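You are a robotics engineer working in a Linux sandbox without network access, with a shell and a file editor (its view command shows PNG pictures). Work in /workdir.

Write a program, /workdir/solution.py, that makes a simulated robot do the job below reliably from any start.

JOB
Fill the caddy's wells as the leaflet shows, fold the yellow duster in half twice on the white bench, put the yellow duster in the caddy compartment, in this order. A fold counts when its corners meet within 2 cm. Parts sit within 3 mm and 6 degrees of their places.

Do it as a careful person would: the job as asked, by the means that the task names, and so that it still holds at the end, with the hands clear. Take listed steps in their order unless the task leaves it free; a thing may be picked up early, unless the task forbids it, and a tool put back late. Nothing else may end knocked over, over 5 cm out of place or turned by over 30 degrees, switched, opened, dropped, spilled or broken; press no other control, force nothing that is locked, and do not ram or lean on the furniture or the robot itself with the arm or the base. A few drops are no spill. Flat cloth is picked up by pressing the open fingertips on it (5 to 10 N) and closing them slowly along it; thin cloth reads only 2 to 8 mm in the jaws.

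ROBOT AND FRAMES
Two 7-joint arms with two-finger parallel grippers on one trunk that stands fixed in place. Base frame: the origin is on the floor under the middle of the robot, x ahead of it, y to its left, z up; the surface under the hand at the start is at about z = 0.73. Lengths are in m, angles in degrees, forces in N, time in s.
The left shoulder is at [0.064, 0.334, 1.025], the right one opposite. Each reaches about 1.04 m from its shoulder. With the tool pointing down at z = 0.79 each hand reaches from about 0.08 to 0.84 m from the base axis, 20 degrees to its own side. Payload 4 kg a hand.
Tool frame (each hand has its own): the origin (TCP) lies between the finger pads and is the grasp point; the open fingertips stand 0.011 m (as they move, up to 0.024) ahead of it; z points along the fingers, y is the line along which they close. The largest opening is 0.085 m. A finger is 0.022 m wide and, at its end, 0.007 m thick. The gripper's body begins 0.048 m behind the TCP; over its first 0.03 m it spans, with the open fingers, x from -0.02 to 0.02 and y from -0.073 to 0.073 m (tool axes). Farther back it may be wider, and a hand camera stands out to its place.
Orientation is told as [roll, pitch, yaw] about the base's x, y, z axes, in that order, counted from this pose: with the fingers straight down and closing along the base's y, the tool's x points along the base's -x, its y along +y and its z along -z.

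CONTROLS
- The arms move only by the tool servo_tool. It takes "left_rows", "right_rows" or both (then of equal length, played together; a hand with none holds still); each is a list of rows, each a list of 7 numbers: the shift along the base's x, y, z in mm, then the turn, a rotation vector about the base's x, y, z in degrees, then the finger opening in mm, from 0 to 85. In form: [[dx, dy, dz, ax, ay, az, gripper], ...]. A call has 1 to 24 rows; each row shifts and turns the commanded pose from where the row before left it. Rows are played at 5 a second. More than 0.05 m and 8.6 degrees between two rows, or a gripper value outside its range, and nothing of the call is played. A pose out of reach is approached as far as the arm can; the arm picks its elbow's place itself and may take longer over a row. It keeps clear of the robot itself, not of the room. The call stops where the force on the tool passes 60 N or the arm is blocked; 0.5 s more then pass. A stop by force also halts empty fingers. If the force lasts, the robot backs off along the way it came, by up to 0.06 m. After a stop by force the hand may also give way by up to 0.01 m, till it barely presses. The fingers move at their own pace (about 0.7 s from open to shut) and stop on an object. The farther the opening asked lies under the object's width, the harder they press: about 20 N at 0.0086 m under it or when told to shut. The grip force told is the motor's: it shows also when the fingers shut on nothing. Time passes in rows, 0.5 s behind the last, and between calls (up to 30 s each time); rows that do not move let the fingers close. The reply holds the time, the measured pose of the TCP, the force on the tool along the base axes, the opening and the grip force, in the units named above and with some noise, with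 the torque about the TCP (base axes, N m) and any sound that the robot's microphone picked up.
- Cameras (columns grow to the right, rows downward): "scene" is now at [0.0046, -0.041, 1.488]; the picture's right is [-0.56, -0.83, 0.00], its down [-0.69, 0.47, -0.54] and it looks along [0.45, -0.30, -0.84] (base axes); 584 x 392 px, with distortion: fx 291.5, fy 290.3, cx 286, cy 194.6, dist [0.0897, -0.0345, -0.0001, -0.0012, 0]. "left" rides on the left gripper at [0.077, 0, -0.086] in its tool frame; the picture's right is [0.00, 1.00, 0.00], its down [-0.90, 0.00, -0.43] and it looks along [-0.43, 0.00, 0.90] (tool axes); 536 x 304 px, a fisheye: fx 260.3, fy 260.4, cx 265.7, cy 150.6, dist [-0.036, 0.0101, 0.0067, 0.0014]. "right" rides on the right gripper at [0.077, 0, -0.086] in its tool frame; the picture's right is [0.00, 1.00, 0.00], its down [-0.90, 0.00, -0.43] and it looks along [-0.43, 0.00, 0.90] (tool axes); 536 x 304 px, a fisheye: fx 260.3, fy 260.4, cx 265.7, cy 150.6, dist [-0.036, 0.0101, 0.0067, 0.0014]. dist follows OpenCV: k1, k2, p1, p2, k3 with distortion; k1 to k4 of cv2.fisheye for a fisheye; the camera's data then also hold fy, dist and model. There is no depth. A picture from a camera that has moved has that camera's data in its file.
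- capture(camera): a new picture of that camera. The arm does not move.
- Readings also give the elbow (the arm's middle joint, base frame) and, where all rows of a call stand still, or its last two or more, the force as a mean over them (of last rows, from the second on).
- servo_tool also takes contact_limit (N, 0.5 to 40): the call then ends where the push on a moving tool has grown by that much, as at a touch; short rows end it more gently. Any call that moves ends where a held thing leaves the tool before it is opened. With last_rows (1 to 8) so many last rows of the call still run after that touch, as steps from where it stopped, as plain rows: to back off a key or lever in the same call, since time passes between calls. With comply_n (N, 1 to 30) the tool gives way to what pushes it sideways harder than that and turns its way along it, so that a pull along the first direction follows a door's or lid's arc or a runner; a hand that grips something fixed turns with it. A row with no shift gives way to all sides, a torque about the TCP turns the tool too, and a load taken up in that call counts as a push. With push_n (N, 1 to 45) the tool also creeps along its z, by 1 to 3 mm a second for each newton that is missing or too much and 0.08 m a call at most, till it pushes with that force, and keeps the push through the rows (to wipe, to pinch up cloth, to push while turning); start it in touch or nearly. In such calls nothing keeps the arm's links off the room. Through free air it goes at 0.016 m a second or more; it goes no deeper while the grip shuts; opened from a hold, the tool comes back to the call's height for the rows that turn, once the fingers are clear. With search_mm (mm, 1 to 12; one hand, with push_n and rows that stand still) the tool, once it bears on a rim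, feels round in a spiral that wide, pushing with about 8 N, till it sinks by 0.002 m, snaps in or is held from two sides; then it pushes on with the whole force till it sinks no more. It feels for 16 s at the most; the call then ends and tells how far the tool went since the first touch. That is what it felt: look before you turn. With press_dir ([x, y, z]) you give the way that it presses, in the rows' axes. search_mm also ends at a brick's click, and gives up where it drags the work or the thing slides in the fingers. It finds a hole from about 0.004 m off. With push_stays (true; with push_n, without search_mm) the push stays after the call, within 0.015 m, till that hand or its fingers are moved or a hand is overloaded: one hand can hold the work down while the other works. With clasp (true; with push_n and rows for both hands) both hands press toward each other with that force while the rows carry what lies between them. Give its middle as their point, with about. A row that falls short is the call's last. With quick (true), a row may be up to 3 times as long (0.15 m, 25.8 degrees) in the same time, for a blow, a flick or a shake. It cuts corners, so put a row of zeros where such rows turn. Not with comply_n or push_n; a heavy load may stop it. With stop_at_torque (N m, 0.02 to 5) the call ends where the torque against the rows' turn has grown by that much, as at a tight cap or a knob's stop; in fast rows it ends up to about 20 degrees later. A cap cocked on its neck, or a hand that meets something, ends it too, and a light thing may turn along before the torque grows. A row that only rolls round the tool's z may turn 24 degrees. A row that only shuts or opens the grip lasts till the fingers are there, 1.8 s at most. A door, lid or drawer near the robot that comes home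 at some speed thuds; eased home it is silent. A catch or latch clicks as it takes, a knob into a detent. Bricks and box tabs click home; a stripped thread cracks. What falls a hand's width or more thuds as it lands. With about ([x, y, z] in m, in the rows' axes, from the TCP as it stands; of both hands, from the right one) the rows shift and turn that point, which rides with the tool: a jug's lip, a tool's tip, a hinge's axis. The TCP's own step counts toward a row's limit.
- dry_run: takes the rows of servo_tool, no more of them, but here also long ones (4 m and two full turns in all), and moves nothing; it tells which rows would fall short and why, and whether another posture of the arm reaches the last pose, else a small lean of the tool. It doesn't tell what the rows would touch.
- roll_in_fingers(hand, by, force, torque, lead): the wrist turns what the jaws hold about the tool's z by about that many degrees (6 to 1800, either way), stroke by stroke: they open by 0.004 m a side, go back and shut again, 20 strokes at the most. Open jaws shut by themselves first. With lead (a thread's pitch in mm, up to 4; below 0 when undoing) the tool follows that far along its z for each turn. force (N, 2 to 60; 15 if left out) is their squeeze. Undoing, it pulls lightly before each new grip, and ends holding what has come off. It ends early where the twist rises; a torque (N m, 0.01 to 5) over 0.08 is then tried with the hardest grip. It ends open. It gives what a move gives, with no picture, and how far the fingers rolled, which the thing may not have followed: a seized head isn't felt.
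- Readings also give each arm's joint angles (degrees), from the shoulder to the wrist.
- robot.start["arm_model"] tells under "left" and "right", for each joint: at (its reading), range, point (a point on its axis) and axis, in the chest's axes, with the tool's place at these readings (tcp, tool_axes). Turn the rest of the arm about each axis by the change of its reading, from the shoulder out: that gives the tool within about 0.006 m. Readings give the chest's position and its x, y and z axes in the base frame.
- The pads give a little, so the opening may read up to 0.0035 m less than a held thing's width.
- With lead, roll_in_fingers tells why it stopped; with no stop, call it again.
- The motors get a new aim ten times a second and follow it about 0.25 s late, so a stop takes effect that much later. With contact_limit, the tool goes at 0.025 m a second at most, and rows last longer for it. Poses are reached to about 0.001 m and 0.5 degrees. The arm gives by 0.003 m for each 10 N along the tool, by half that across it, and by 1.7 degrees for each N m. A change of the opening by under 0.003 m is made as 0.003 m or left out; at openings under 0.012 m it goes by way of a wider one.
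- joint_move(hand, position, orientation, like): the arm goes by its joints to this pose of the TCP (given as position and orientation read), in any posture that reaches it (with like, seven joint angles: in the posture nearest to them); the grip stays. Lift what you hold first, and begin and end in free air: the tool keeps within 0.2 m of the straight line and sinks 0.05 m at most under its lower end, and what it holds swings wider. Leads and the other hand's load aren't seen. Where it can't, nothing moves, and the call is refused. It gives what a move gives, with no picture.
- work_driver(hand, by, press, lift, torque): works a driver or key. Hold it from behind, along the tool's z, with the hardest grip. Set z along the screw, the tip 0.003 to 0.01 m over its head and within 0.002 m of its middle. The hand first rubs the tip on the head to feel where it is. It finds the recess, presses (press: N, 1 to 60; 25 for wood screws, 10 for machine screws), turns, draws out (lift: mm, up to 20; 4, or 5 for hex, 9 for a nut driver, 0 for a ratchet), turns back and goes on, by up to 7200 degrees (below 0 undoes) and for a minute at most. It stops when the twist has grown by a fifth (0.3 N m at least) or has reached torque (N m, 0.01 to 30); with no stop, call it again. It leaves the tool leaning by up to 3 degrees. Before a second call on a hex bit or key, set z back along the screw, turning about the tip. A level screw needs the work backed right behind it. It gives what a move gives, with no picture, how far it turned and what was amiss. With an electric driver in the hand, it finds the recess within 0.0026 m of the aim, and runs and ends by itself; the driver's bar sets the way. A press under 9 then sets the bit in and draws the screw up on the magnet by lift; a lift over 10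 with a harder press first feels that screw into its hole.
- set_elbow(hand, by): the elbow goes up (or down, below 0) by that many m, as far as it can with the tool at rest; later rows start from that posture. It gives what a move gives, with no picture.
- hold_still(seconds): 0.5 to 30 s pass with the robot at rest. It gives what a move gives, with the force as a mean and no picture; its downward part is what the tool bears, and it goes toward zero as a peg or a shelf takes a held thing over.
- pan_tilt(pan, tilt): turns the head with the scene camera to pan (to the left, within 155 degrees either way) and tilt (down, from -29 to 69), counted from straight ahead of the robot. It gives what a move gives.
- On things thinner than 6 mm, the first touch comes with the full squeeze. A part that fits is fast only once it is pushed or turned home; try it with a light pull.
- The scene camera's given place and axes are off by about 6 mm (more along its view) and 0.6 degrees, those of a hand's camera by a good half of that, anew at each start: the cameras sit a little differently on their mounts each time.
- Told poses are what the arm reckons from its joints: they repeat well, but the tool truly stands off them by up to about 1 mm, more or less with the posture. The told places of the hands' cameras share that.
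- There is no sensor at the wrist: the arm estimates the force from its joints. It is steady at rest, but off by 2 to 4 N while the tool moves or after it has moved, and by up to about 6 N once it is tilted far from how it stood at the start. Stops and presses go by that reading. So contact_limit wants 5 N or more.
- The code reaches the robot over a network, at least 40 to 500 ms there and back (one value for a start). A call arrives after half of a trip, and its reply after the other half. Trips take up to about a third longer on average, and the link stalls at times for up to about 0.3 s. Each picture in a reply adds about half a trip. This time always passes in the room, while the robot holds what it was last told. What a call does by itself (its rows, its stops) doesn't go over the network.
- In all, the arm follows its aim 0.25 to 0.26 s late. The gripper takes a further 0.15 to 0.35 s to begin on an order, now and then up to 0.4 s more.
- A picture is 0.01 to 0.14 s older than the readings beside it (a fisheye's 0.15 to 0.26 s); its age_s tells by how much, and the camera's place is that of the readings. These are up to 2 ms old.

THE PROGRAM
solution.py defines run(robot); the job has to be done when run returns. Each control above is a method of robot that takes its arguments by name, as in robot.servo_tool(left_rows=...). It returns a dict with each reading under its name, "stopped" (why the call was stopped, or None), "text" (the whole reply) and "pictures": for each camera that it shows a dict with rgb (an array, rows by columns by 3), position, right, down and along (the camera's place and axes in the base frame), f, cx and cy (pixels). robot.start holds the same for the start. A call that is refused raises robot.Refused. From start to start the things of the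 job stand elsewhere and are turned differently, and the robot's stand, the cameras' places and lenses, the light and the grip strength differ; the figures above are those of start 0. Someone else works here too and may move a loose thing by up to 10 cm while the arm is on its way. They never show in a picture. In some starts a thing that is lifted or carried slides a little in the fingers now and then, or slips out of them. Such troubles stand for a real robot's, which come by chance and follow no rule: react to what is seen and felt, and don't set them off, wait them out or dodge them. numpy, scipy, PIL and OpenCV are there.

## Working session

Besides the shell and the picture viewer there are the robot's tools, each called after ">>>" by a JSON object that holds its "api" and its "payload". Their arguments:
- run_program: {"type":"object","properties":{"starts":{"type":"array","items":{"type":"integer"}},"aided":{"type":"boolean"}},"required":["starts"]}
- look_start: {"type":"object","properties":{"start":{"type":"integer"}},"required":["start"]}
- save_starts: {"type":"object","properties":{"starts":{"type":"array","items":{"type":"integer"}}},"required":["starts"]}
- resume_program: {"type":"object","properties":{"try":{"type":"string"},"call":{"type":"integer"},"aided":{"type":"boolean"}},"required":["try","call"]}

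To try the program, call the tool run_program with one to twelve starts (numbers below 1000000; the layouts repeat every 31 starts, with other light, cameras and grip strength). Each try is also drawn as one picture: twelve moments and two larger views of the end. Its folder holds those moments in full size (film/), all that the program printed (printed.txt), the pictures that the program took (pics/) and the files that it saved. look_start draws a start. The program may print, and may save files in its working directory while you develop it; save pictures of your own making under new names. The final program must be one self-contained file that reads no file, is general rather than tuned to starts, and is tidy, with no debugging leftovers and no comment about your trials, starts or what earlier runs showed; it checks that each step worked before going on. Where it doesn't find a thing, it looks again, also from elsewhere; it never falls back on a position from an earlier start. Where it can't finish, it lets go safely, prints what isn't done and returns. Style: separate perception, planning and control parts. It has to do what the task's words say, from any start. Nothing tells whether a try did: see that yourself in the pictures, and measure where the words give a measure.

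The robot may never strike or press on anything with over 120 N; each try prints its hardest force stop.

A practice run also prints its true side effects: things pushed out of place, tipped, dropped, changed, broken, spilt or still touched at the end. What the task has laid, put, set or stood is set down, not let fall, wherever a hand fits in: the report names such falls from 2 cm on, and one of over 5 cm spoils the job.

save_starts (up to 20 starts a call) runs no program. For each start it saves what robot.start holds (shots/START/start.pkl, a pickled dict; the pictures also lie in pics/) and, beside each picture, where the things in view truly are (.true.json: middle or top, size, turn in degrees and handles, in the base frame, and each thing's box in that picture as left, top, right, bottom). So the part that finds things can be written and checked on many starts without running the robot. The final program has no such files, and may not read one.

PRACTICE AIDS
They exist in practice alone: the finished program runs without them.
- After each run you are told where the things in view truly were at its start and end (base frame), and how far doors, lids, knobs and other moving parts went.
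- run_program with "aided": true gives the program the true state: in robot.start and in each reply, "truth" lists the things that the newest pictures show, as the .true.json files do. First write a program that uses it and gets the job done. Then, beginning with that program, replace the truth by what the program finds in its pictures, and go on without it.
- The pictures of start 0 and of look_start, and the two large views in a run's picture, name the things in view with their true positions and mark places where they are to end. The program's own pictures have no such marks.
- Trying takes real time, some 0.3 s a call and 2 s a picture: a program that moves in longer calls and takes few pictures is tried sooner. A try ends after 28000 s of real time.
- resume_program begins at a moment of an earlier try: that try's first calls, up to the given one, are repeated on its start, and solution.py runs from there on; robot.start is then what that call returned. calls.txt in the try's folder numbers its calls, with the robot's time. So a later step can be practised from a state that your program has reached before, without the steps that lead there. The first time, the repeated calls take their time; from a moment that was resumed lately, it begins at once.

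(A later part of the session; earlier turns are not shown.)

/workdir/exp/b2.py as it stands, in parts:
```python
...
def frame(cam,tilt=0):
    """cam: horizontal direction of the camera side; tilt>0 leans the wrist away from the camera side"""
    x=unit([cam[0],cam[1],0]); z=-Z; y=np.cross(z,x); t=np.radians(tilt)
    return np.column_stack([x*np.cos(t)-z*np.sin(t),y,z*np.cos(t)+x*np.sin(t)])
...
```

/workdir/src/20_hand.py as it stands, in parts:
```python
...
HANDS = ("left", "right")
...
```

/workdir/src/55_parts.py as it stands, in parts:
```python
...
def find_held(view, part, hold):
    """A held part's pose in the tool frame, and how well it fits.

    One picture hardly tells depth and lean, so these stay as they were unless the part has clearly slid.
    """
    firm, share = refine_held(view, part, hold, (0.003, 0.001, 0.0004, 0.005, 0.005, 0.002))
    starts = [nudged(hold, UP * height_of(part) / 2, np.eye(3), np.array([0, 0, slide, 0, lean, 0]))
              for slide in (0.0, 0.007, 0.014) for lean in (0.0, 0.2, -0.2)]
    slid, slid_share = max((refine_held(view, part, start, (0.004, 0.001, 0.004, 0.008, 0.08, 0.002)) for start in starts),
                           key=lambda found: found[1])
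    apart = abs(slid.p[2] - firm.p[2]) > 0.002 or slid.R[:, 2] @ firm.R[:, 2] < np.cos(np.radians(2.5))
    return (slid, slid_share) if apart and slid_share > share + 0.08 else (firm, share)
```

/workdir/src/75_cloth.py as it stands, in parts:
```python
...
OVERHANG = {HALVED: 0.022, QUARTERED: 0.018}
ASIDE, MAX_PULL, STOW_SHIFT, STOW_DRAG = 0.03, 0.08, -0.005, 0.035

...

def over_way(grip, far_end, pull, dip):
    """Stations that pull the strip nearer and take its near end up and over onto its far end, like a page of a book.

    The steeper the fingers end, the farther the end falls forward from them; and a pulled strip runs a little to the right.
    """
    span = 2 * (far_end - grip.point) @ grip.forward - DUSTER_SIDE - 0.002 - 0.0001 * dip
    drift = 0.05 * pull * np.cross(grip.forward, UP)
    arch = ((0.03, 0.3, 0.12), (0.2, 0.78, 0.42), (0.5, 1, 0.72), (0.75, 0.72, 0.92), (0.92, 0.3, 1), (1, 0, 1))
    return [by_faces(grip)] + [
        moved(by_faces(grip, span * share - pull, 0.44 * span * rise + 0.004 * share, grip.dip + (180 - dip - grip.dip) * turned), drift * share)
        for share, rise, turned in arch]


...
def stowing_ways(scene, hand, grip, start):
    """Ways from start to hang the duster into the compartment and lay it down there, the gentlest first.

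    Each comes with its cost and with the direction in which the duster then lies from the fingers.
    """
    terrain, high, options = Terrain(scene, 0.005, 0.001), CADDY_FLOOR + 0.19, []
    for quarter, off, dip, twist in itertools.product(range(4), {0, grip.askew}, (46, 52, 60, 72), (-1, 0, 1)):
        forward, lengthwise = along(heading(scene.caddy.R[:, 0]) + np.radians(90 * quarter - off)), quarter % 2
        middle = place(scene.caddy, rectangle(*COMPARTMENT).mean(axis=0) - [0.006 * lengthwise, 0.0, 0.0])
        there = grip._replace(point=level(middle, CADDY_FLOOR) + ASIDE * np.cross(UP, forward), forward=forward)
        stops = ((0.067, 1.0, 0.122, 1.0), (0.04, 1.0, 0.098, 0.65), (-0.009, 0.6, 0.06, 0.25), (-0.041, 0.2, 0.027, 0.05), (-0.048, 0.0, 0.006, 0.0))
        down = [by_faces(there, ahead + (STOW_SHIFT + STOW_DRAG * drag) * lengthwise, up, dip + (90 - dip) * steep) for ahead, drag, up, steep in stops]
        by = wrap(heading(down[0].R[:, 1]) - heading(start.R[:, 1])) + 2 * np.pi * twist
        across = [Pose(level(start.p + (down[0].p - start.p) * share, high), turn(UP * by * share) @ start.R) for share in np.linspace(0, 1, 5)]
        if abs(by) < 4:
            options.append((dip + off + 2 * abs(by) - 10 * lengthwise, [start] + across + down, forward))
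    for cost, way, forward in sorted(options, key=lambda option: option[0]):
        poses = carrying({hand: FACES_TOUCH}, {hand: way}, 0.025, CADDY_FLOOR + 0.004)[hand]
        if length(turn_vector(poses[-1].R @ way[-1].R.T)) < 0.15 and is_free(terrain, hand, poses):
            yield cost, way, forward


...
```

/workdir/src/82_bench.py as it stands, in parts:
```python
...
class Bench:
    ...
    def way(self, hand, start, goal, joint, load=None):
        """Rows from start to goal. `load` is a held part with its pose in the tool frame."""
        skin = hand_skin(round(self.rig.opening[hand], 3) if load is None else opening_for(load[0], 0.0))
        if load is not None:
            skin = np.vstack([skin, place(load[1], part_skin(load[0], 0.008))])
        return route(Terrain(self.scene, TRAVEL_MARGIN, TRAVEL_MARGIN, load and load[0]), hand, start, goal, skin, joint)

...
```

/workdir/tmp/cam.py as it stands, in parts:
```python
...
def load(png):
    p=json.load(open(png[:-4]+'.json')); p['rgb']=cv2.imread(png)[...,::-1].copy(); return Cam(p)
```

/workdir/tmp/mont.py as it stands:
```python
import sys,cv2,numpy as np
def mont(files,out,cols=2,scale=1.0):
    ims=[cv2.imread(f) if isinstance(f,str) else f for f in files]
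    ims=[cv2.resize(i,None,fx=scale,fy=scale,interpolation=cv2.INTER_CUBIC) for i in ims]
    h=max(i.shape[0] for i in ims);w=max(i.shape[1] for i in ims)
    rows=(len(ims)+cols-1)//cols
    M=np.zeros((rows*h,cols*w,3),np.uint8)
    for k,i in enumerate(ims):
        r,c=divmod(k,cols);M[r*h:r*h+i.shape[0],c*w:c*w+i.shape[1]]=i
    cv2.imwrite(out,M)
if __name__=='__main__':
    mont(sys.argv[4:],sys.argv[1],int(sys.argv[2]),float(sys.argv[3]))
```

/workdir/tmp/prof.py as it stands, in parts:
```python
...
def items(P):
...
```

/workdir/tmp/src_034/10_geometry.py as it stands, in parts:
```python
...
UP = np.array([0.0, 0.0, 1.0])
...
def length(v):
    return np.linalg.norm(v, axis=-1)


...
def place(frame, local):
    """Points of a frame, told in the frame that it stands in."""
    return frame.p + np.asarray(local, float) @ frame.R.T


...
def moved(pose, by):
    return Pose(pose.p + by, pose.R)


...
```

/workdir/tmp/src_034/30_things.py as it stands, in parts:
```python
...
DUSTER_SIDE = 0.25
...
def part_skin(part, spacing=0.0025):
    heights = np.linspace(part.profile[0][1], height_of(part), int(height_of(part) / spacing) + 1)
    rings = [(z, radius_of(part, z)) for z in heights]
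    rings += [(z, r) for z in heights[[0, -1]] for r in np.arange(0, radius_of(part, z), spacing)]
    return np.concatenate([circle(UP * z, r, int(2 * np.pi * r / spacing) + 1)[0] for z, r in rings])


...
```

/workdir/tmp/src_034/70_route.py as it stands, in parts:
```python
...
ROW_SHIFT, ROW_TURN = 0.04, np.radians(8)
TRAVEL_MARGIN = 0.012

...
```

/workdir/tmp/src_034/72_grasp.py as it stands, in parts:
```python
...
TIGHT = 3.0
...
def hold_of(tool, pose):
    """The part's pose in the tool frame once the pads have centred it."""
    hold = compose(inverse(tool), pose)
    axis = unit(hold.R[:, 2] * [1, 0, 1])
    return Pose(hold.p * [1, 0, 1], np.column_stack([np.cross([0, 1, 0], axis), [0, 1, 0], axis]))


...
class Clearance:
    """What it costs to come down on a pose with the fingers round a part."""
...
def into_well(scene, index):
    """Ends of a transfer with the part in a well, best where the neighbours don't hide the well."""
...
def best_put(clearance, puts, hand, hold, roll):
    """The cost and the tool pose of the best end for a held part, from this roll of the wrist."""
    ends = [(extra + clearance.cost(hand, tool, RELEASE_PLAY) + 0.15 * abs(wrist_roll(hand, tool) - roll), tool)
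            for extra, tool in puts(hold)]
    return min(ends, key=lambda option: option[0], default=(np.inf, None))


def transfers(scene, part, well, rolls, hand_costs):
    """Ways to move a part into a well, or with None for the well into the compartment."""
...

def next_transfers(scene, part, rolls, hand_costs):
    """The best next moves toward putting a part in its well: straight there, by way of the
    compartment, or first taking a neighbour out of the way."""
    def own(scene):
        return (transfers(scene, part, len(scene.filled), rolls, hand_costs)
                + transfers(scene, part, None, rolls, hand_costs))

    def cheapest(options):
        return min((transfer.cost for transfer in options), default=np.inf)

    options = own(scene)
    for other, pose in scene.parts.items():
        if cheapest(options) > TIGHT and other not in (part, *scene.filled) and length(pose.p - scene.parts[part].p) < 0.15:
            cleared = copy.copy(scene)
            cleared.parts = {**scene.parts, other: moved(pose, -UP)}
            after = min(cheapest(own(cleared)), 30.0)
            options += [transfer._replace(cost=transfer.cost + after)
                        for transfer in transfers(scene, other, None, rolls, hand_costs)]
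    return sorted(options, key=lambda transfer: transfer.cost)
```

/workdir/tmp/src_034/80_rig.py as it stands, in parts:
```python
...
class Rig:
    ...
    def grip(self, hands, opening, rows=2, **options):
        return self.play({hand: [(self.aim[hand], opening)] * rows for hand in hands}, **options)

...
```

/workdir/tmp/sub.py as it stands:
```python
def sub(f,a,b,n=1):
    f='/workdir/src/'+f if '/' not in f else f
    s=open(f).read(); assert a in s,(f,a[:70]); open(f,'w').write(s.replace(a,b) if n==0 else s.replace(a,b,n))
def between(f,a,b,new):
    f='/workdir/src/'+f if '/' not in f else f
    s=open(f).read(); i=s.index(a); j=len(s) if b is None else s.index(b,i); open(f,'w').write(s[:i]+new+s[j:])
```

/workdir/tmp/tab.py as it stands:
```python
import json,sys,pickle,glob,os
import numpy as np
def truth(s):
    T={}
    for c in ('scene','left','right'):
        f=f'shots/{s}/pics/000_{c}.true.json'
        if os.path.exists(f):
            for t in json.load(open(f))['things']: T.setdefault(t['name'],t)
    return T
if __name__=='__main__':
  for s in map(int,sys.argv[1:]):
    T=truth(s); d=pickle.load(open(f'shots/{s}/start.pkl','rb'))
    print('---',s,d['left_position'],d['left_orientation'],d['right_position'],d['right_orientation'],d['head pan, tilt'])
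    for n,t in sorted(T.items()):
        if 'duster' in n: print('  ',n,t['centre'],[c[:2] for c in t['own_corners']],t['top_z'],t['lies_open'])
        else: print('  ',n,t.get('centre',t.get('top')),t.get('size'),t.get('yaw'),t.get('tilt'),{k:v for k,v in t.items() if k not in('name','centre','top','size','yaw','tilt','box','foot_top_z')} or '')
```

```bash
cd /workdir && cat tmp/f3.py; python3 tmp/f3.py 038 039 040 041 042 043 2>&1 | cut -c1-140; grep -h "FACES" runs/044_*/log.txt | cut -c1-150
```

```text
from plan import *
import re
def corners(l): return np.array([list(map(int,m.split())) for m in re.findall(r'\((-?\d+ -?\d+ -?\d+)\)',l)])
for run in sys.argv[1:]:
  for s in starts_of(run):
    L=open(f'runs/{run}_start{s}/log.txt').read().split('\n'); g=lambda t:next((l for l in L if 'REL '+t+' ' in l),None)
    if not g('fold2') or not g('laid2'): continue
    a,b,c0=corners(g('laid2')),corners(g('fold2')),corners(g('clamped')); t=float(g('laid2').split()[0]); top=np.argsort(c0[:,0])[:2]; bot=np.argsort(c0[:,0])[2:]
    for f in sorted(glob.glob(f'runs/{run}_start{s}/v_*right.pkl'))[::-1]:
        d=pickle.load(open(f,'rb'))
        if abs(d['time']-t)<.06: break
    P=Pose(*d['tool']); B=tframe(tab.truth(s%31)['white bench']); z=P.R[:,2]@B.R
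    fc=next(l for l in L if 'FACES' in l); ask=re.search(r', (\d+)\)',fc)[1]
    print(run,s,'ask',ask,'dip %d'%np.degrees(np.arctan2(-z[2],-z[0])),'side %d'%np.degrees(np.arcsin(z[1])),'low %.1f'%((lowest(P,.003)-.73)*1000),'d %.3f'%length(shoulder_to_wrist('right',moved(P,B.R[:,0]*.04))),
      'grip',-304-c0[top,0].mean(),'w',next(l for l in L if 'CLAMP ' in l).split()[2][:3],'h',a[top,2],'shift',(b-a)[top,0],'over',(b[top].mean(0)-b[bot].mean(0))[:2],'bot',(b-c0)[bot,1].mean(),g('fold2').split('max')[1])
038 2 ask 12 dip 70 side 10 low 7.4 d 0.721 grip 14.5 w 2.0 h [22 18] shift [4 3] over [0.5 5. ] bot -6.5  10 top 21 
038 3 ask 22 dip 94 side 22 low 8.9 d 0.725 grip 16.5 w 2.3 h [33 30] shift [34 19] over [20.5 -2. ] bot -6.5  27 top 24 
038 5 ask 0 dip 74 side 0 low 7.2 d 0.731 grip 17.0 w 2.0 h [26 23] shift [8 7] over [3.  5.5] bot -7.0  11 top 17 
038 6 ask 12 dip 70 side 11 low 6.7 d 0.726 grip 21.0 w 2.0 h [27 27] shift [10  9] over [6.5 7. ] bot -6.5  13 top 18 
038 7 ask 12 dip 70 side 11 low 6.1 d 0.730 grip 25.0 w 2.0 h [26 27] shift [8 7] over [ 1. 14.] bot -8.0  19 top 22 
038 10 ask 22 dip 82 side 21 low 7.3 d 0.738 grip 18.5 w 2.4 h [30 28] shift [39 38] over [31.5  8. ] bot -6.5  35 top 17 
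038 13 ask 0 dip 63 side 0 low 6.4 d 0.726 grip 21.0 w 2.0 h [21 24] shift [5 6] over [3.5 7.5] bot -6.5  13 top 18 
038 16 ask 12 dip 82 side 11 low 5.4 d 0.731 grip 16.0 w 1.9 h [27 25] shift [10 10] over [2.  7.5] bot -9.0  13 top 18 
038 18 ask 12 dip 70 side 11 low 4.9 d 0.722 grip 17.0 w 2.0 h [23 21] shift [6 5] over [3.5 3.5] bot -7.0  9 top 17 
038 28 ask 22 dip 78 side 22 low 6.9 d 0.729 grip 16.0 w 2.0 h [25 27] shift [9 9] over [1.5 6.5] bot -9.5  13 top 18 
038 29 ask 12 dip 70 side 10 low 6.3 d 0.732 grip 15.0 w 1.9 h [20 24] shift [6 7] over [1. 4.] bot -9.5  11 top 17 
 384.1 FACES (-304 -134) (18, -1, 12) [0.9976 0.0699 0.    ] 23 (-93 -120) 42
 457.9 FACES (-304 -140) (18, -1, 0) [0.9968 0.0801 0.    ] 22 (-224 -133) 90
 335.9 FACES (-304 -79) (18, -1, 22) [0.9989 0.0461 0.    ] 18 (-174 -77) 67
 402.5 FACES (-304 -154) (18, -1, 12) [0.9998 0.0186 0.    ] 7 (-224 -153) 78
 312.9 FACES (-304 -89) (18, -1, 12) [0.9995 0.0307 0.    ] 8 (-175 -89) 68
 381.1 FACES (-304 -126) (18, -1, 12) [0.9961 0.0885 0.    ] 14 (-224 -119) 78
 365.7 FACES (-304 -87) (18, -1, 12) [0.9985 0.0545 0.    ] 5 (-176 -84) 74
 440.0 FACES (-304 -148) (18, -1, 12) [0.9955 0.0944 0.    ] 16 (-224 -140) 78
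 436.6 FACES (-304 -127) (18, -1, 12) [0.9995 0.0303 0.    ] 23 (-95 -120) 46
 519.3 FACES (-304 -140) (18, -1, 0) [0.995  0.0995 0.    ] 22 (-224 -133) 90
 455.8 FACES (-304 -73) (18, -1, 0) [0.9993 0.0384 0.    ] 5 (-183 -72) 63
 534.5 FACES (-304 -45) (18, -1, 12) [0.9904 0.1384 0.    ] 25 (-225 -34) 78
 345.2 FACES (-304 -134) (18, -1, 12) [0.9985 0.0554 0.    ] 23 (-97 -122) 46
 413.1 FACES (-304 -138) (18, -1, 12) [0.9979 0.0642 0.    ] 25 (-224 -133) 78
 429.0 FACES (-304 -84) (18, -1, 12) [0.9985 0.0548 0.    ] 9 (-173 -81) 68
 509.2 FACES (-304 -138) (18, -1, 12) [0.9954 0.0958 0.    ] 16 (-224 -130) 78
 467.5 FACES (-304 -86) (18, -1, 12) [0.9988 0.0486 0.    ] 9 (-175 -84) 68
 538.1 FACES (-304 -124) (18, -1, 12) [0.9977 0.0681 0.    ] 12 (-224 -119) 78
 416.4 FACES (-304 -128) (18, -1, 12) [0.9989 0.0464 0.    ] 23 (-96 -118) 46
 497.4 FACES (-304 -138) (18, -1, 0) [0.9968 0.0801 0.    ] 21 (-224 -132) 90
 371.2 FACES (-304 -161) (18, -1, 22) [0.9989 0.0478 0.    ] 29 (-94 -151) 39
 442.3 FACES (-304 -192) (18, -1, 0) [0.996  0.0888 0.    ] 21 (-224 -185) 90
```

```bash
cd /workdir && cat tmp/plan.py tmp/sub.py; grep -l next_transfers tmp/*.py; cat tmp/smoke.py | head -60
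```

```text
from dev import *
import time
SC=pickle.load(open('tmp/sc23.pkl','rb'))
def truth_scene(s):
    T=tab.truth(s); B=tframe(T['white bench']); t=T.get('polishing kit leaflet'); L=moved(tframe(t,.73),-tframe(t).R[:,0]*.0945) if t else Pose(place(B,[.095,.03,0]),B.R)
    sc=Scene(B,tframe(T['wooden caddy'],CADDY_TOP),L); t=T.get('polishing project board'); sc.board=tframe(t) if t else Pose(place(B,[-.095,.18,0]),B.R)
    for p in PARTS:
        t=T[p.name]; sc.parts[p]=Pose(*SC[s][4][p.name]) if t['tilt']>10 else upright(*t['centre'][:2],t['foot_top_z'][0],0)
    return sc
if __name__=='__main__':
  for s in (map(int,sys.argv[1:]) if sys.argv[1:] else range(31)):
    sc=truth_scene(s); rolls={h:0 for h in HANDS}; hc={h:0 for h in HANDS}; o=[]; t0=time.time()
    for k,p in enumerate(PARTS):
        for n in range(6):
            R=next_transfers(sc,p,rolls,hc)
            if not R: o.append('NONE'); break
            t=R[0]; hold=hold_of(t.pick,sc.parts[t.part]); o.append('%s%s%s %.1f t%d/%d'%(t.part.name[0],'C' if t.well is None else 'W',t.hand[0],t.cost,round(np.degrees(np.arcsin(t.pick.R[2,0]))),round(hold_tilt(hold))))
            hc={h:1.5*(h!=t.hand) for h in HANDS}; rolls[t.hand]=wrist_roll(t.hand,t.put); sc.parts[t.part]=compose(t.put,hold)
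            if t.well is not None: break
        sc.filled.append(p); sc.parts[p]=sc.seat(k)
    print(s,' | '.join(o),round(time.time()-t0,1))
def sub(f,a,b,n=1):
    f='/workdir/src/'+f if '/' not in f else f
    s=open(f).read(); assert a in s,(f,a[:70]); open(f,'w').write(s.replace(a,b) if n==0 else s.replace(a,b,n))
def between(f,a,b,new):
    f='/workdir/src/'+f if '/' not in f else f
    s=open(f).read(); i=s.index(a); j=len(s) if b is None else s.index(b,i); open(f,'w').write(s[:i]+new+s[j:])
tmp/plan.py
from plan import *
import dev,fake
dev.log=lambda *a:None; dev.rel=lambda *a:print(a[0],end=' '); dev.MM=lambda p:0; dev.past_duster=lambda v:v
class Fk(fake.Fake):
    def servo_tool(s,**a):
        o=super().servo_tool(**a)
        for h in HANDS: o[h+'_gripper_width']=max(o[h+'_gripper_width'],0.004)
        return o
for s in map(int,sys.argv[1:]):
    B=Bench(Fk(s)); B.scene=sc=truth_scene(s); sc.filled=list(PARTS); sc.move_caddy(sc.caddy); B.calibrated=set(HANDS); F=Folder(B); ys=strip_middle(sc,-0.125)+.056; n={HALVED:0,QUARTERED:0,FLAT:0,STOWED:0}
    def find(stage,near):
        B.use('right'); B.look_over(near,BENCH_TOP,(-0.035,0,.2)); n[stage]+=1
        c={HALVED:[-.17,ys-.04,0]}.get(stage) if n[stage]<2 else None
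        c=local_to(sc.bench,near)*[1,1,0] if c is None else c
        F.sheet=Sheet(place(sc.bench,DIAGONALS*[stage.depth/2,stage.width/2,0]+c),np.ones(4,bool),None)
    F.find=find; F.glance=lambda *a:None; dev.flanks=lambda *a:np.zeros(2); B.rig.look=lambda c:None; B.follow_caddy=lambda v:0.0
    F.fold_once(); F.fold_again(); F.stow(); print(s,round(B.rig.reply['time']))
```

```bash
cd /workdir && cat tmp/dev.py | head -30; python3 tmp/plan.py > tmp/plan_before.txt; cat tmp/plan_before.txt | cut -c1-200
```

```text
import sys,glob,json,pickle,os
sys.path.insert(0,'/workdir/tmp')
from mont import mont
import tab
for _f in sorted(glob.glob('/workdir/src/*.py')): exec(compile(open(_f).read(),_f,'exec'))
np.set_printoptions(precision=4,suppress=True,linewidth=200)
CAM_IN_TOOL=Pose(np.array([0.077,0,-0.086]),np.array([[0,1,0],[-0.9028,0,-0.43],[-0.43,0,0.9028]]).T)
def loadv(png,opening=0.085,mount=(0,)*6):
    p=json.load(open(png[:-4]+'.json')); p['rgb']=cv2.imread(png)[...,::-1].copy()
    v=View(p)
    if 'scene' in png: return v
    return View(p,compose(v.told,inverse(CAM_IN_TOOL)),opening,mount)
def show(v,S=2,mask=False):
    im=np.clip(v.colour[...,::-1]*220,0,255).astype(np.uint8)
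    if mask: im[...,2]=np.where(v.valid>0,im[...,2],160)
    return cv2.resize(im,None,fx=S,fy=S,interpolation=cv2.INTER_CUBIC)
def dots(im,px,S=2,c=(0,255,0),r=1):
    for p in np.reshape(px,(-1,2)):
        if np.all(abs(p)<5000): cv2.circle(im,tuple(np.round(((p+0.5)*S-0.5)*16).astype(int)),int(r*16),c,-1,cv2.LINE_AA,4)
    return im
def start_views(s):
    d=pickle.load(open(f'/workdir/shots/{s}/start.pkl','rb')); V={'scene':View(d['pictures']['scene'])}
    for h in HANDS:
        V[h]=View(d['pictures'][h],Pose(np.array(d[h+'_position']),Rotation.from_euler('xyz',d[h+'_orientation'],degrees=True).as_matrix()@np.diag([-1.,1,-1])),0.085)
    return V
def tframe(t,z=None):
    p=t.get('centre',t.get('top')); return upright(p[0],p[1],p[2] if z is None else z,np.radians(t['yaw']+90))
def pview(f,mount=None):
    d=pickle.load(open(f,'rb')); m=mount if mount is not None else d['mount']
    v=View(d['pic']) if d['tool'] is None else View(d['pic'],Pose(*d['tool']),d['opening'],m)
0 gWr 0.0 t0/0 | oWr 0.7 t0/0 | bWr 0.0 t0/0 | wWr 0.2 t0/0 | rWr 0.1 t0/0 3.7
1 gWr 1.0 t-20/-20 | oWl 1.8 t0/0 | bWl 0.0 t0/0 | wWl 0.0 t0/0 | rWl 0.3 t-6/-6 3.4
2 gWl 0.0 t0/0 | oWl 0.3 t0/0 | bWl 0.0 t0/0 | wWl 0.3 t0/0 | rWl 0.0 t0/0 3.6
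3 gWl 0.8 t-12/-12 | oWl 0.3 t0/0 | bWl 0.0 t0/0 | wWl 0.0 t0/0 | rWl 0.3 t-6/-6 2.9
4 gWl 0.0 t0/0 | oWl 1.5 t-20/-20 | bWl 0.5 t-12/-12 | wWl 0.0 t0/0 | rWl 0.4 t0/0 3.6
5 gWl 0.0 t0/0 | oWl 0.1 t0/0 | bWl 0.0 t0/0 | wWl 0.0 t0/0 | rWl 0.2 t0/0 3.7
6 gWl 0.0 t0/0 | bCl 15.1 t0/0 | oCl 11.1 t0/91 | oCl 8.3 t-30/60 | oWl 0.0 t0/0 | bWl 0.0 t0/0 | wWl 0.1 t0/0 | rWl 1.1 t-20/-20 6.7
7 gWl 1.0 t-12/-12 | oWl 0.3 t0/0 | bWl 0.1 t0/0 | wWl 0.0 t0/0 | rWl 0.7 t0/0 3.4
8 gWl 0.0 t0/0 | oWl 0.0 t0/0 | bWl 0.0 t0/0 | wWl 0.1 t0/0 | rWl 0.0 t0/0 3.4
9 gWr 0.2 t0/0 | oWr 0.4 t0/0 | bWr 0.2 t0/0 | wWr 0.0 t0/0 | rWr 0.0 t0/0 3.4
10 gWl 0.1 t0/0 | oWl 0.6 t-6/-6 | bWl 0.3 t-6/-6 | wWl 1.1 t-12/-12 | rWl 1.1 t-12/-12 2.9
11 gWl 0.0 t0/0 | oWl 0.0 t0/0 | bWl 0.1 t0/0 | wWl 0.8 t-6/-6 | rWl 0.7 t6/6 3.1
12 gWr 0.1 t0/0 | oWr 0.1 t0/0 | bWr 0.0 t0/0 | wWr 0.0 t0/0 | rWr 0.7 t0/0 3.2
13 gWl 0.0 t0/0 | oWl 1.1 t-12/-12 | bWl 0.0 t0/0 | wWl 0.1 t0/0 | rCl 5.5 t-20/-20 | rWl 0.3 t0/0 4.0
14 gWl 0.0 t0/0 | oWl 0.6 t6/6 | bWl 0.0 t0/0 | wWl 0.8 t0/0 | rWl 0.2 t-6/-6 3.5
15 gWl 0.1 t0/0 | oWl 0.1 t0/0 | bWl 0.1 t0/0 | wWr 1.8 t0/0 | rWr 0.0 t0/0 3.5
16 gWl 0.0 t0/0 | oWl 0.6 t6/6 | bWl 0.0 t0/0 | wCl 12.0 t20/108 | wCl 8.1 t-30/60 | wWl 0.1 t0/0 | rWl 0.0 t0/0 4.3
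17 gWr 0.2 t0/0 | oWr 0.4 t0/0 | bWr 0.0 t0/0 | wWr 0.0 t0/0 | rWr 0.0 t0/0 3.4
18 gWl 0.0 t0/0 | oWl 0.0 t0/0 | bWl 0.9 t-6/-6 | wWl 0.2 t0/0 | rWl 0.0 t0/0 3.4
19 gWl 0.1 t0/0 | oWl 0.3 t0/0 | bWl 0.1 t0/0 | wWl 0.2 t-6/-6 | rWl 0.8 t-20/-20 3.3
20 gWl 0.1 t0/0 | oWl 0.1 t0/0 | wCr 18.3 t12/12 | bCr 11.8 t10/101 | bCr 7.8 t60/-30 | bWr 0.4 t0/0 | wWr 0.0 t0/0 | rWr 0.0 t0/0 8.7
21 gWl 0.0 t0/0 | oWl 0.0 t0/0 | bWl 0.0 t0/0 | wWl 0.0 t0/0 | rWl 0.0 t0/0 3.8
22 gWl 0.0 t0/0 | oWl 0.0 t0/0 | bWl 0.0 t0/0 | wWl 0.2 t0/0 | rWl 0.0 t0/0 3.6
23 gWl 0.0 t0/0 | oWl 0.3 t-6/-6 | bWl 0.0 t0/0 | wWl 1.1 t-12/-12 | rWl 0.0 t0/0 3.5
24 gWl 0.4 t0/0 | oWl 0.6 t0/0 | bWl 0.0 t0/0 | wWl 0.2 t0/0 | rWl 0.0 t0/0 3.5
25 gWr 0.1 t0/0 | oWr 3.6 t-12/-12 | bWr 0.0 t0/0 | wWr 0.1 t0/0 | rWr 0.1 t0/0 5.2
26 gWl 0.0 t0/0 | wCl 15.5 t0/0 | oCl 11.5 t10/101 | oCl 8.2 t-30/60 | oWl 0.0 t0/0 | bWl 0.0 t0/0 | wWl 0.0 t0/0 | rWl 0.4 t-6/-6 7.9
27 gWl 0.5 t8/0 | oWl 0.0 t0/0 | bWl 0.7 t0/0 | wWl 1.2 t12/12 | rWr 1.8 t0/0 3.3
28 gWl 0.0 t0/0 | oWl 0.2 t0/0 | bWl 0.0 t0/0 | wWl 0.2 t0/0 | rWl 0.0 t0/0 3.0
29 gWl 0.0 t0/0 | oWl 0.0 t0/0 | bWl 0.0 t0/0 | wWl 0.0 t0/0 | rWl 0.0 t0/0 3.3
30 gWr 0.0 t0/0 | oWr 0.4 t0/0 | bWr 1.3 t-12/-12 | wWr 0.0 t0/0 | rWr 0.0 t0/0 3.5
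```

```bash
cd /workdir && python3 - <<'E'
import json,glob
for f in sorted(glob.glob('shots/0/pics/*scene*.true.json'))+sorted(glob.glob('start0/pics/*scene*.json')):
    d=json.load(open(f)); print(f)
    if isinstance(d,list):
        for t in d: print('  ',json.dumps(t)[:330])
    else: print(json.dumps(d)[:1500])
E
```

```text
shots/0/pics/000_scene.true.json
{"time_s": 0.0, "things": [{"name": "wooden caddy", "centre": [0.359, -0.197, 0.752], "size": [0.24, 0.24, 0.026], "yaw": -90.0, "tilt": 0, "foot_top_z": [0.739, 0.765], "box": [201, 173, 322, 286]}, {"name": "green wax pot", "centre": [0.449, -0.031, 0.752], "size": [0.041, 0.041, 0.044], "yaw": -7.0, "tilt": 0, "foot_top_z": [0.73, 0.773], "box": [182, 219, 202, 240]}, {"name": "orange polish bottle", "centre": [0.666, -0.066, 0.768], "size": [0.03, 0.03, 0.076], "yaw": 56.0, "tilt": 0, "foot_top_z": [0.73, 0.806], "box": [171, 162, 180, 179]}, {"name": "blue polish bottle", "centre": [0.438, -0.352, 0.768], "size": [0.03, 0.03, 0.076], "yaw": -85.0, "tilt": 0, "foot_top_z": [0.73, 0.806], "box": [286, 167, 296, 187]}, {"name": "white swab tube", "centre": [0.556, -0.043, 0.764], "size": [0.027, 0.027, 0.069], "yaw": -9.0, "tilt": 0, "foot_top_z": [0.73, 0.799], "box": [171, 187, 187, 207]}, {"name": "red buffing brush", "centre": [0.605, -0.049, 0.766], "size": [0.026, 0.026, 0.072], "yaw": -137.0, "tilt": 0, "foot_top_z": [0.73, 0.802], "box": [166, 176, 182, 192]}, {"name": "yellow duster", "centre": [0.426, -0.558, 0.73], "corners": [[0.285, -0.665, 0.731], [0.535, -0.692, 0.731], [0.559, -0.444, 0.731], [0.309, -0.417, 0.731]], "top_z": 0.731, "own_corners": [[0.309, -0.417, 0.731], [0.285, -0.665, 0.731], [0.535, -0.692, 0.731], [0.559, -0.444, 0.731]], "lies_open": 1.0, "box": [293, 121, 399, 203]},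 {"name": "white bench", "top": [0.497, -0.377, 0.73], "size": [0.71,
start0/pics/000_scene.json
{"position": [0.0046, -0.041, 1.488], "right": [-0.5604, -0.8282, 0.0], "down": [-0.6948, 0.4702, -0.5442], "along": [0.4507, -0.305, -0.8389], "f": 291.5, "cx": 286.0, "cy": 194.6, "fy": 290.3, "dist": [0.0897, -0.0345, -0.0001, -0.0012, 0], "model": "radial", "age_s": 0.051}
```

View /workdir/start0/pics/000_scene.png

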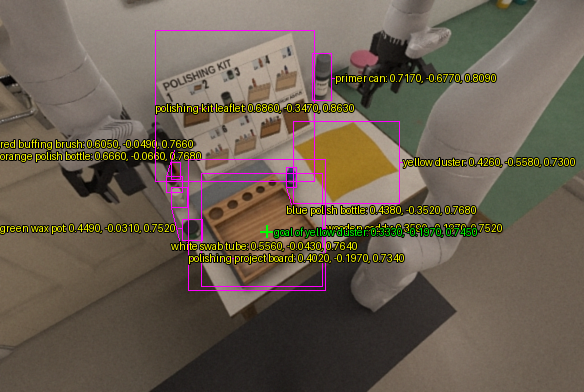

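```bash
cd /workdir && cp -r src tmp/src_044 && cat > tmp/e.py <<'E'
from sub import *
sub('82_bench.py','''            skin = np.vstack([skin, place(load[1], part_skin(load[0], 0.008))])
''','''            body = place(load[1], part_skin(load[0], 0.008))
            skin = np.vstack([skin, body, body + [0.0, 0.0, SLIDE_ROOM]])
''')
sub('82_bench.py','''`load` is a held part with its pose in the tool frame."""''','''`load` is a held part, which may slide down, with its pose in the tool frame."""''')
sub('70_route.py','TRAVEL_MARGIN = 0.012','TRAVEL_MARGIN, SLIDE_ROOM = 0.012, 0.014')
between('72_grasp.py','def next_transfers',None,'''def well_cost(scene, part, rolls):
    """What it costs to come down on the next well with the part, if it is held in the best way."""
    seat, puts, clearance = scene.seat(len(scene.filled)), into_well(scene, len(scene.filled)), Clearance(scene, part)
    return min(best_put(clearance, puts, hand, hold_of(group[0], seat), rolls[hand])[0]
               for group in picks(scene, part, seat) for hand in HANDS)


def next_transfers(scene, part, rolls, hand_costs):
    """The best next moves toward putting a part in its well: straight there, by way of the
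    compartment, or first taking away a neighbour of the part or of the well."""
    def dearer(options, extra):
        return [transfer._replace(cost=transfer.cost + extra) for transfer in options if np.isfinite(extra)]

    def own(scene):
        return (transfers(scene, part, len(scene.filled), rolls, hand_costs)
                + dearer(transfers(scene, part, None, rolls, hand_costs), well_cost(scene, part, rolls)))

    def cheapest(options):
        return min((transfer.cost for transfer in options), default=np.inf)

    options, ends = own(scene), np.array([scene.parts[part].p, scene.seat(len(scene.filled)).p])
    for other, pose in scene.parts.items():
        if cheapest(options) > TIGHT and other not in (part, *scene.filled) and length(ends - pose.p).min() < 0.15:
            cleared = copy.copy(scene)
            cleared.parts = {**scene.parts, other: moved(pose, -UP)}
            options += dearer(transfers(scene, other, None, rolls, hand_costs),
                              min(cheapest(own(cleared)), 30.0 + length(ends - pose.p).min()))
    return sorted(options, key=lambda transfer: transfer.cost)
''')
sub('55_parts.py','for slide in (0.0, 0.007, 0.014) for lean','for slide in (0.0, 0.007, 0.014, 0.021) for lean')
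between('75_cloth.py','def over_way','    arch =','''def over_way(grip, far_end, pull, dip):
    """Stations that pull the strip nearer and take its near end up and over onto its far end, like a page of a book.

    The end falls a little forward from the fingers; a pulled strip lags and runs a little to the right.
    """
    span = 2 * (far_end - grip.point) @ grip.forward - DUSTER_SIDE - 0.0055 + 0.055 * pull
    drift = 0.07 * pull * np.cross(grip.forward, UP)
''')
sub('75_cloth.py','ASIDE, MAX_PULL, STOW_SHIFT, STOW_DRAG = 0.03, 0.08, -0.005, 0.035','MAX_PULL = 0.08\nASIDE = 0.03')
sub('75_cloth.py','ahead + (STOW_SHIFT + STOW_DRAG * drag) * lengthwise','ahead + (0.035 * drag - 0.005) * lengthwise')
E
PYTHONPATH=tmp python3 tmp/e.py && sed -n 30,60p tmp/dev.py && python3 tmp/plan.py > tmp/plan_after.txt; diff <(sed 's/ [0-9.]*$//' tmp/plan_before.txt) <(sed 's/ [0-9.]*$//' tmp/plan_after.txt) | grep '^>' | cut -c1-200; cat src/40_view.py
```

```text
    v=View(d['pic']) if d['tool'] is None else View(d['pic'],Pose(*d['tool']),d['opening'],m)
    v.tag=os.path.basename(f)[2:-4]; v.truth={t['name']:t for t in d['truth'] or []}; v.by=d['by']; v.time=d['time']; return v
def run_views(d,mount=None): return [pview(f,mount) for f in sorted(glob.glob(f'/workdir/runs/{d}/v_*.pkl'))]
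def starts_of(n): return sorted(int(x.split('start')[1]) for x in glob.glob(f'/workdir/runs/{n}_start*'))
def crop(v,p,r=45,S=4,pts=None,tag=None):
    c=v.project(np.array(p)[None])[0]; im=show(v,S)
    for k,q in enumerate(pts or []):
        if len(q): dots(im,v.project(q),S,[(0,255,0),(0,0,255),(255,0,0),(0,255,255)][k%4],0.8)
    x,y=((c+0.5)*S).astype(int); B=r*S+2000; im=cv2.copyMakeBorder(im,B,B,B,B,0); im=im[y+B-r*S:y+B+r*S,x+B-r*S:x+B+r*S].copy(); cv2.putText(im,tag or v.tag,(5,15),0,0.5,(0,0,255),1); return im
def sheet(ims,n=5,f='/workdir/tmp/a.png'):
    cv2.imwrite(f,np.vstack([np.hstack(ims[i:i+n]+[0*ims[0]]*(n-len(ims[i:i+n]))) for i in range(0,len(ims),n)]))
log=lambda *a:0
> 6 gWl 0.0 t0/0 | bCl 15.3 t0/0 | oCl 11.2 t0/91 | oCl 8.4 t-30/60 | oWl 0.0 t0/0 | bWl 0.0 t0/0 | wWl 0.1 t0/0 | rWl 1.1 t-20/-20
> 16 gWl 0.0 t0/0 | oWl 0.6 t6/6 | bWl 0.0 t0/0 | wCl 12.0 t20/108 | wCl 8.3 t-30/60 | wWl 0.1 t0/0 | rWl 0.0 t0/0
# --------------------------------------------------------------------------------------
# Perception: pictures and edges
# --------------------------------------------------------------------------------------

GAMMA = 2.2


class View:
    """A white-balanced picture with its camera. Pixels that show the hand are not valid."""

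    def __init__(self, picture, tool=None, opening=0.0, mount=(0.0,) * 6):
        u, _, v = np.linalg.svd(np.array([picture["right"], picture["down"], picture["along"]], float).T)
        self.told = Pose(np.array(picture["position"], float), u @ v)
        self.focal = np.array([picture["f"], picture.get("fy", picture["f"])])
        self.centre = np.array([picture["cx"], picture["cy"]])
        self.distortion = np.array(picture.get("dist", (0.0,) * 5), float)
        self.fisheye = picture.get("model") == "fisheye"
        self.tool, self.opening = tool, opening
        self.camera = self.mounted(mount).camera
        rgb = np.asarray(picture["rgb"], np.float32)
        self.valid = self._valid_pixels(rgb)
        colour = rgb / self._white(rgb)
        self.colour = np.where(rgb > 250, colour.max(axis=2, keepdims=True), colour)
        slopes = length(cv2.Sobel(self.colour, -1, 1, 0) / 8)
        self.grain = np.median(slopes[(self.valid > 0) & (rgb.max(axis=2) < 250) & (self.colour.max(axis=2) > 0.45)])

    def _valid_pixels(self, rgb):
        valid = (cv2.blur(rgb.max(axis=2), (3, 3)) > 6).astype(np.uint8)
        if self.tool is not None:
            for link in hand_links(self.opening)[:-2]:
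                faces = [polygon(face, 12)[0] for face in link] + [link.reshape(-1, 3)]
                cv2.fillConvexPoly(valid, self._hull(place(self.tool, np.concatenate(faces))), 0)
        return cv2.erode(valid, np.ones((7, 7), np.uint8), borderValue=0).astype(np.float32)

    def _hull(self, points):
        return cv2.convexHull(np.round(np.clip(self.project(points), -2000, 2000)).astype(np.int32))

    def _white(self, rgb):
        """The colour of the brightest surfaces, with its tint taken from where they aren't overexposed."""
        def brightest(pixels):
            darkest = pixels.min(axis=1)
            low, high = np.percentile(darkest, [96, 99.5])
            return np.median(pixels[(darkest >= low) & (darkest <= high)], axis=0)

        pixels = cv2.blur(rgb, (5, 5))[self.valid > 0][::5]
        white = brightest(pixels[pixels.max(axis=1) < 240])
        return white * np.max(brightest(pixels) / white)

    def mounted(self, mount):
        """The same picture, with the camera shifted and turned on its mount by these six values."""
        view = copy.copy(self)
        view.camera = compose(self.told, Pose(np.array(mount[:3]), turn(mount[3:])))
        return view

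    def without(self, bodies):
        """The same picture, not valid where these clouds of points show."""
        covered = np.zeros(self.valid.shape, np.uint8)
        for points in bodies:
            cv2.fillConvexPoly(covered, self._hull(points), 1)
        return self.masked(covered)

    def masked(self, covered):
        """The same picture, not valid at and next to these pixels."""
        view = copy.copy(self)
        view.valid = self.valid * (cv2.dilate(covered, np.ones((5, 5), np.uint8)) == 0)
        return view

    def project(self, points):
        x, y, z = np.moveaxis(local_to(self.camera, points), -1, 0)
        if self.fisheye:
            radius = np.hypot(x, y) + 1e-12
            angle = np.arctan2(radius, z)
            gain = angle * np.polyval([*self.distortion[3::-1], 1.0], angle ** 2) / radius
            return np.stack([x * gain, y * gain], axis=-1) * self.focal + self.centre
        depth = np.maximum(z, 0.4 * np.hypot(x, y) + 1e-6)
        x, y = x / depth, y / depth
        k1, k2, p1, p2, k3 = self.distortion
        square = x * x + y * y
        gain = np.polyval([k3, k2, k1, 1.0], np.minimum(square, 1.8))
        bent = [x * gain + 2 * p1 * x * y + p2 * (square + 2 * x * x),
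                y * gain + 2 * p2 * x * y + p1 * (square + 2 * y * y)]
        return np.stack(bent, axis=-1) * self.focal + self.centre

    def at(self, image, pixels):
        """An image of this view, read between its pixels."""
        rows = pixels.astype(np.float32).reshape(len(pixels), -1, 2)
        values = cv2.remap(image, rows, None, cv2.INTER_LINEAR)
        return values.reshape(pixels.shape[:-1] + image.shape[2:])

    def sample(self, image, points):
        """An image of this view at points of the room, and whether the view shows them."""
        pixels = self.project(points)
        return self.at(image, pixels), self.at(self.valid, pixels) > 0.99


Outline = namedtuple("Outline", "view points tangents change")
Fit = namedtuple("Fit", "values hits shown")


def placed_outline(view, frame, curve, change=None):
    """A curve of a thing, with the inside on its left as seen; `change` is the colour step outward."""
    return Outline(view, place(frame, curve[0]), curve[1] @ frame.R.T, change)


def find_edges(outline, reach):
    """For each point of an outline: the edge nearby, the way across it and how clear it is."""
    view = outline.view
    pixels = view.project(outline.points)
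    forward = unit(view.project(outline.points + 1e-4 * outline.tangents) - pixels)
    outward = np.column_stack([-forward[:, 1], forward[:, 0]])
    offsets = np.arange(-reach - 1.5, reach + 1.51, 0.5)
    spots = (pixels[:, None, None] + offsets[:, None, None] * outward[:, None, None]
             + np.array([-1.0, 0.0, 1.0])[:, None] * forward[:, None, None])
    light = (view.at(view.colour, spots) ** GAMMA).mean(axis=2)
    profile = light / (GAMMA * (light.mean(axis=1, keepdims=True) + 0.01) ** (1 - 1 / GAMMA))
    slope = ndimage.gaussian_filter1d(profile, 1.2, axis=1, order=1, mode="nearest") * 2
    slope = length(slope) if outline.change is None else slope @ unit(outline.change)
    slope = slope[:, 2:-2] * (view.at(view.valid, spots[:, 2:-2, 1]) > 0.99)
    offsets = offsets[2:-2]
    before, here, after = slope[:, :-2], slope[:, 1:-1], slope[:, 2:]
    peaks = (here > before) & (here >= after) & (before != 0) & (after != 0)
    best = np.argmax(peaks * here * np.exp(-0.5 * (offsets[1:-1] / reach) ** 2), axis=1)
    before, here, after, peak = (a[np.arange(len(best)), best] for a in (before, here, after, peaks))
    offset = offsets[1:-1][best] + 0.25 * (after - before) / np.maximum(2 * here - before - after, 1e-6) * peak
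    clarity = np.clip((here * peak - 0.004 - 1.6 * view.grain) / 0.04, 0, 1)
    return pixels + offset[:, None] * outward, outward, clarity, view.at(view.valid, pixels) > 0.99


def fit_outlines(model, guess, spread, reaches=(6, 3, 2, 2)):
    """The values, about `spread` from the guess, for which the model's outlines lie on edges.

    With them, for each outline, how many of its points found an edge and how many were in view.
    """
    guess, spread = np.array(guess, float), np.array(spread, float)
    values = guess.copy()
    for reach in reaches:
        outlines = model(values)
        edges, outward, clarity, shown = joined(find_edges(line, reach) for line in outlines if len(line.points))

        def misses(trial):
            pixels = np.concatenate([line.view.project(line.points) for line in model(trial)])
            return np.sum((pixels - edges) * outward, axis=1)

        miss = misses(values)
        slopes = np.column_stack([(misses(values + step) - miss) * 100 for step in np.diag(spread / 100)])
        step = np.zeros(len(values))
        for _ in range(6):
            weighted = slopes.T * clarity / (1 + ((miss + slopes @ step) / (0.25 * reach)) ** 2) ** 2
            step = -np.linalg.solve(weighted @ slopes + np.eye(len(step)), weighted @ miss + (values - guess) / spread)
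        values += step * spread
        miss += slopes @ step
    owner = np.repeat(np.arange(len(outlines)), [len(line.points) for line in outlines])
    hits = (abs(miss) < 0.8) & (clarity > 0.1)
    return Fit(values, np.bincount(owner, hits, len(outlines)), np.bincount(owner, shown, len(outlines)))


def share_found(fit, which=slice(None)):
    """The share of these outlines of a fit that lies on edges."""
    return fit.hits[which].sum() / max(fit.shown[which].sum(), 12)


def tint(colour):
    """Brightness and two axes of hue, on a scale of ratios."""
    return np.log(np.asarray(colour, np.float32) + 0.06) @ np.float32(
        [[1 / 3, 0.707, 0.408], [1 / 3, -0.707, 0.408], [1 / 3, 0.0, -0.816]])


def likeness(colours, reference, shade=0.35):
    """From 0 to 1: how well colours match a reference, allowing for shading and for the camera."""
    wanted = tint(reference)
    strength, hue = length(wanted[1:]), unit(wanted[1:] + 1e-6)
    off = tint(colours) - wanted
    return np.exp(-0.5 * ((off[..., 0] / shade) ** 2
                          + (off[..., 1:] @ hue / (0.05 + 0.22 * strength)) ** 2
                          + (off[..., 1:] @ [-hue[1], hue[0]] / (0.05 + 0.06 * strength)) ** 2)).astype(np.float32)


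class Grid:
    """A level grid of square cells over part of a frame."""

    def __init__(self, frame, x_range, y_range, cell):
        self.frame, self.cell = Pose(level(frame.p), frame.R), cell
        self.corner = np.array([x_range[0], y_range[0]])
        self.local = lattice(np.arange(*x_range, cell), np.arange(*y_range, cell), 0.0)
        self.points = place(self.frame, self.local)
        self.shape = self.points.shape[:2]

    def cells(self, points):
        index = np.round((local_to(self.frame, points)[..., :2] - self.corner) / self.cell).astype(int)
        return tuple(np.moveaxis(np.clip(index, 0, np.array(self.shape) - 1), -1, 0))

    def paint(self, views, images, height, unseen=0.0):
        """The mean of the views' images at this height, or map of heights."""
        total, count = np.zeros(self.shape, np.float32), np.zeros(self.shape, np.float32)
        for view, image in zip(views, images):
            values, shown = view.sample(image, self.points + np.multiply.outer(height, UP))
            total += values * shown
            count += shown
        return np.where(count > 0, total / np.maximum(count, 1), unseen).astype(np.float32)

    def match(self, layer, marks, weights, yaw=0.0):
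        """For a pattern of weighted marks set on each cell in turn, its sum over the layer."""
        offsets = np.round((marks @ turn(UP * yaw).T @ self.frame.R)[:, :2] / self.cell).astype(int)
        half = abs(offsets).max()
        kernel = np.zeros((2 * half + 1,) * 2, np.float32)
        np.add.at(kernel, tuple((offsets + half).T), weights)
        return cv2.filter2D(layer, -1, kernel, borderType=cv2.BORDER_REPLICATE)

    def best(self, scores):
        """Of score maps keyed by yaw, the highest score with its place and yaw."""
        yaw = max(scores, key=lambda key: scores[key].max())
        cell = np.unravel_index(np.argmax(scores[yaw]), self.shape)
        return float(scores[yaw][cell]), self.points[cell], yaw


def contrast_marks(curve, gap):
    """Marks that score the step down from just inside a level curve to just outside it."""
    points, tangents = curve
    outward = np.cross(tangents, UP) * gap
    return np.concatenate([points - outward, points + outward]), np.repeat([1.0, -1.0], len(points)) / len(points)
```

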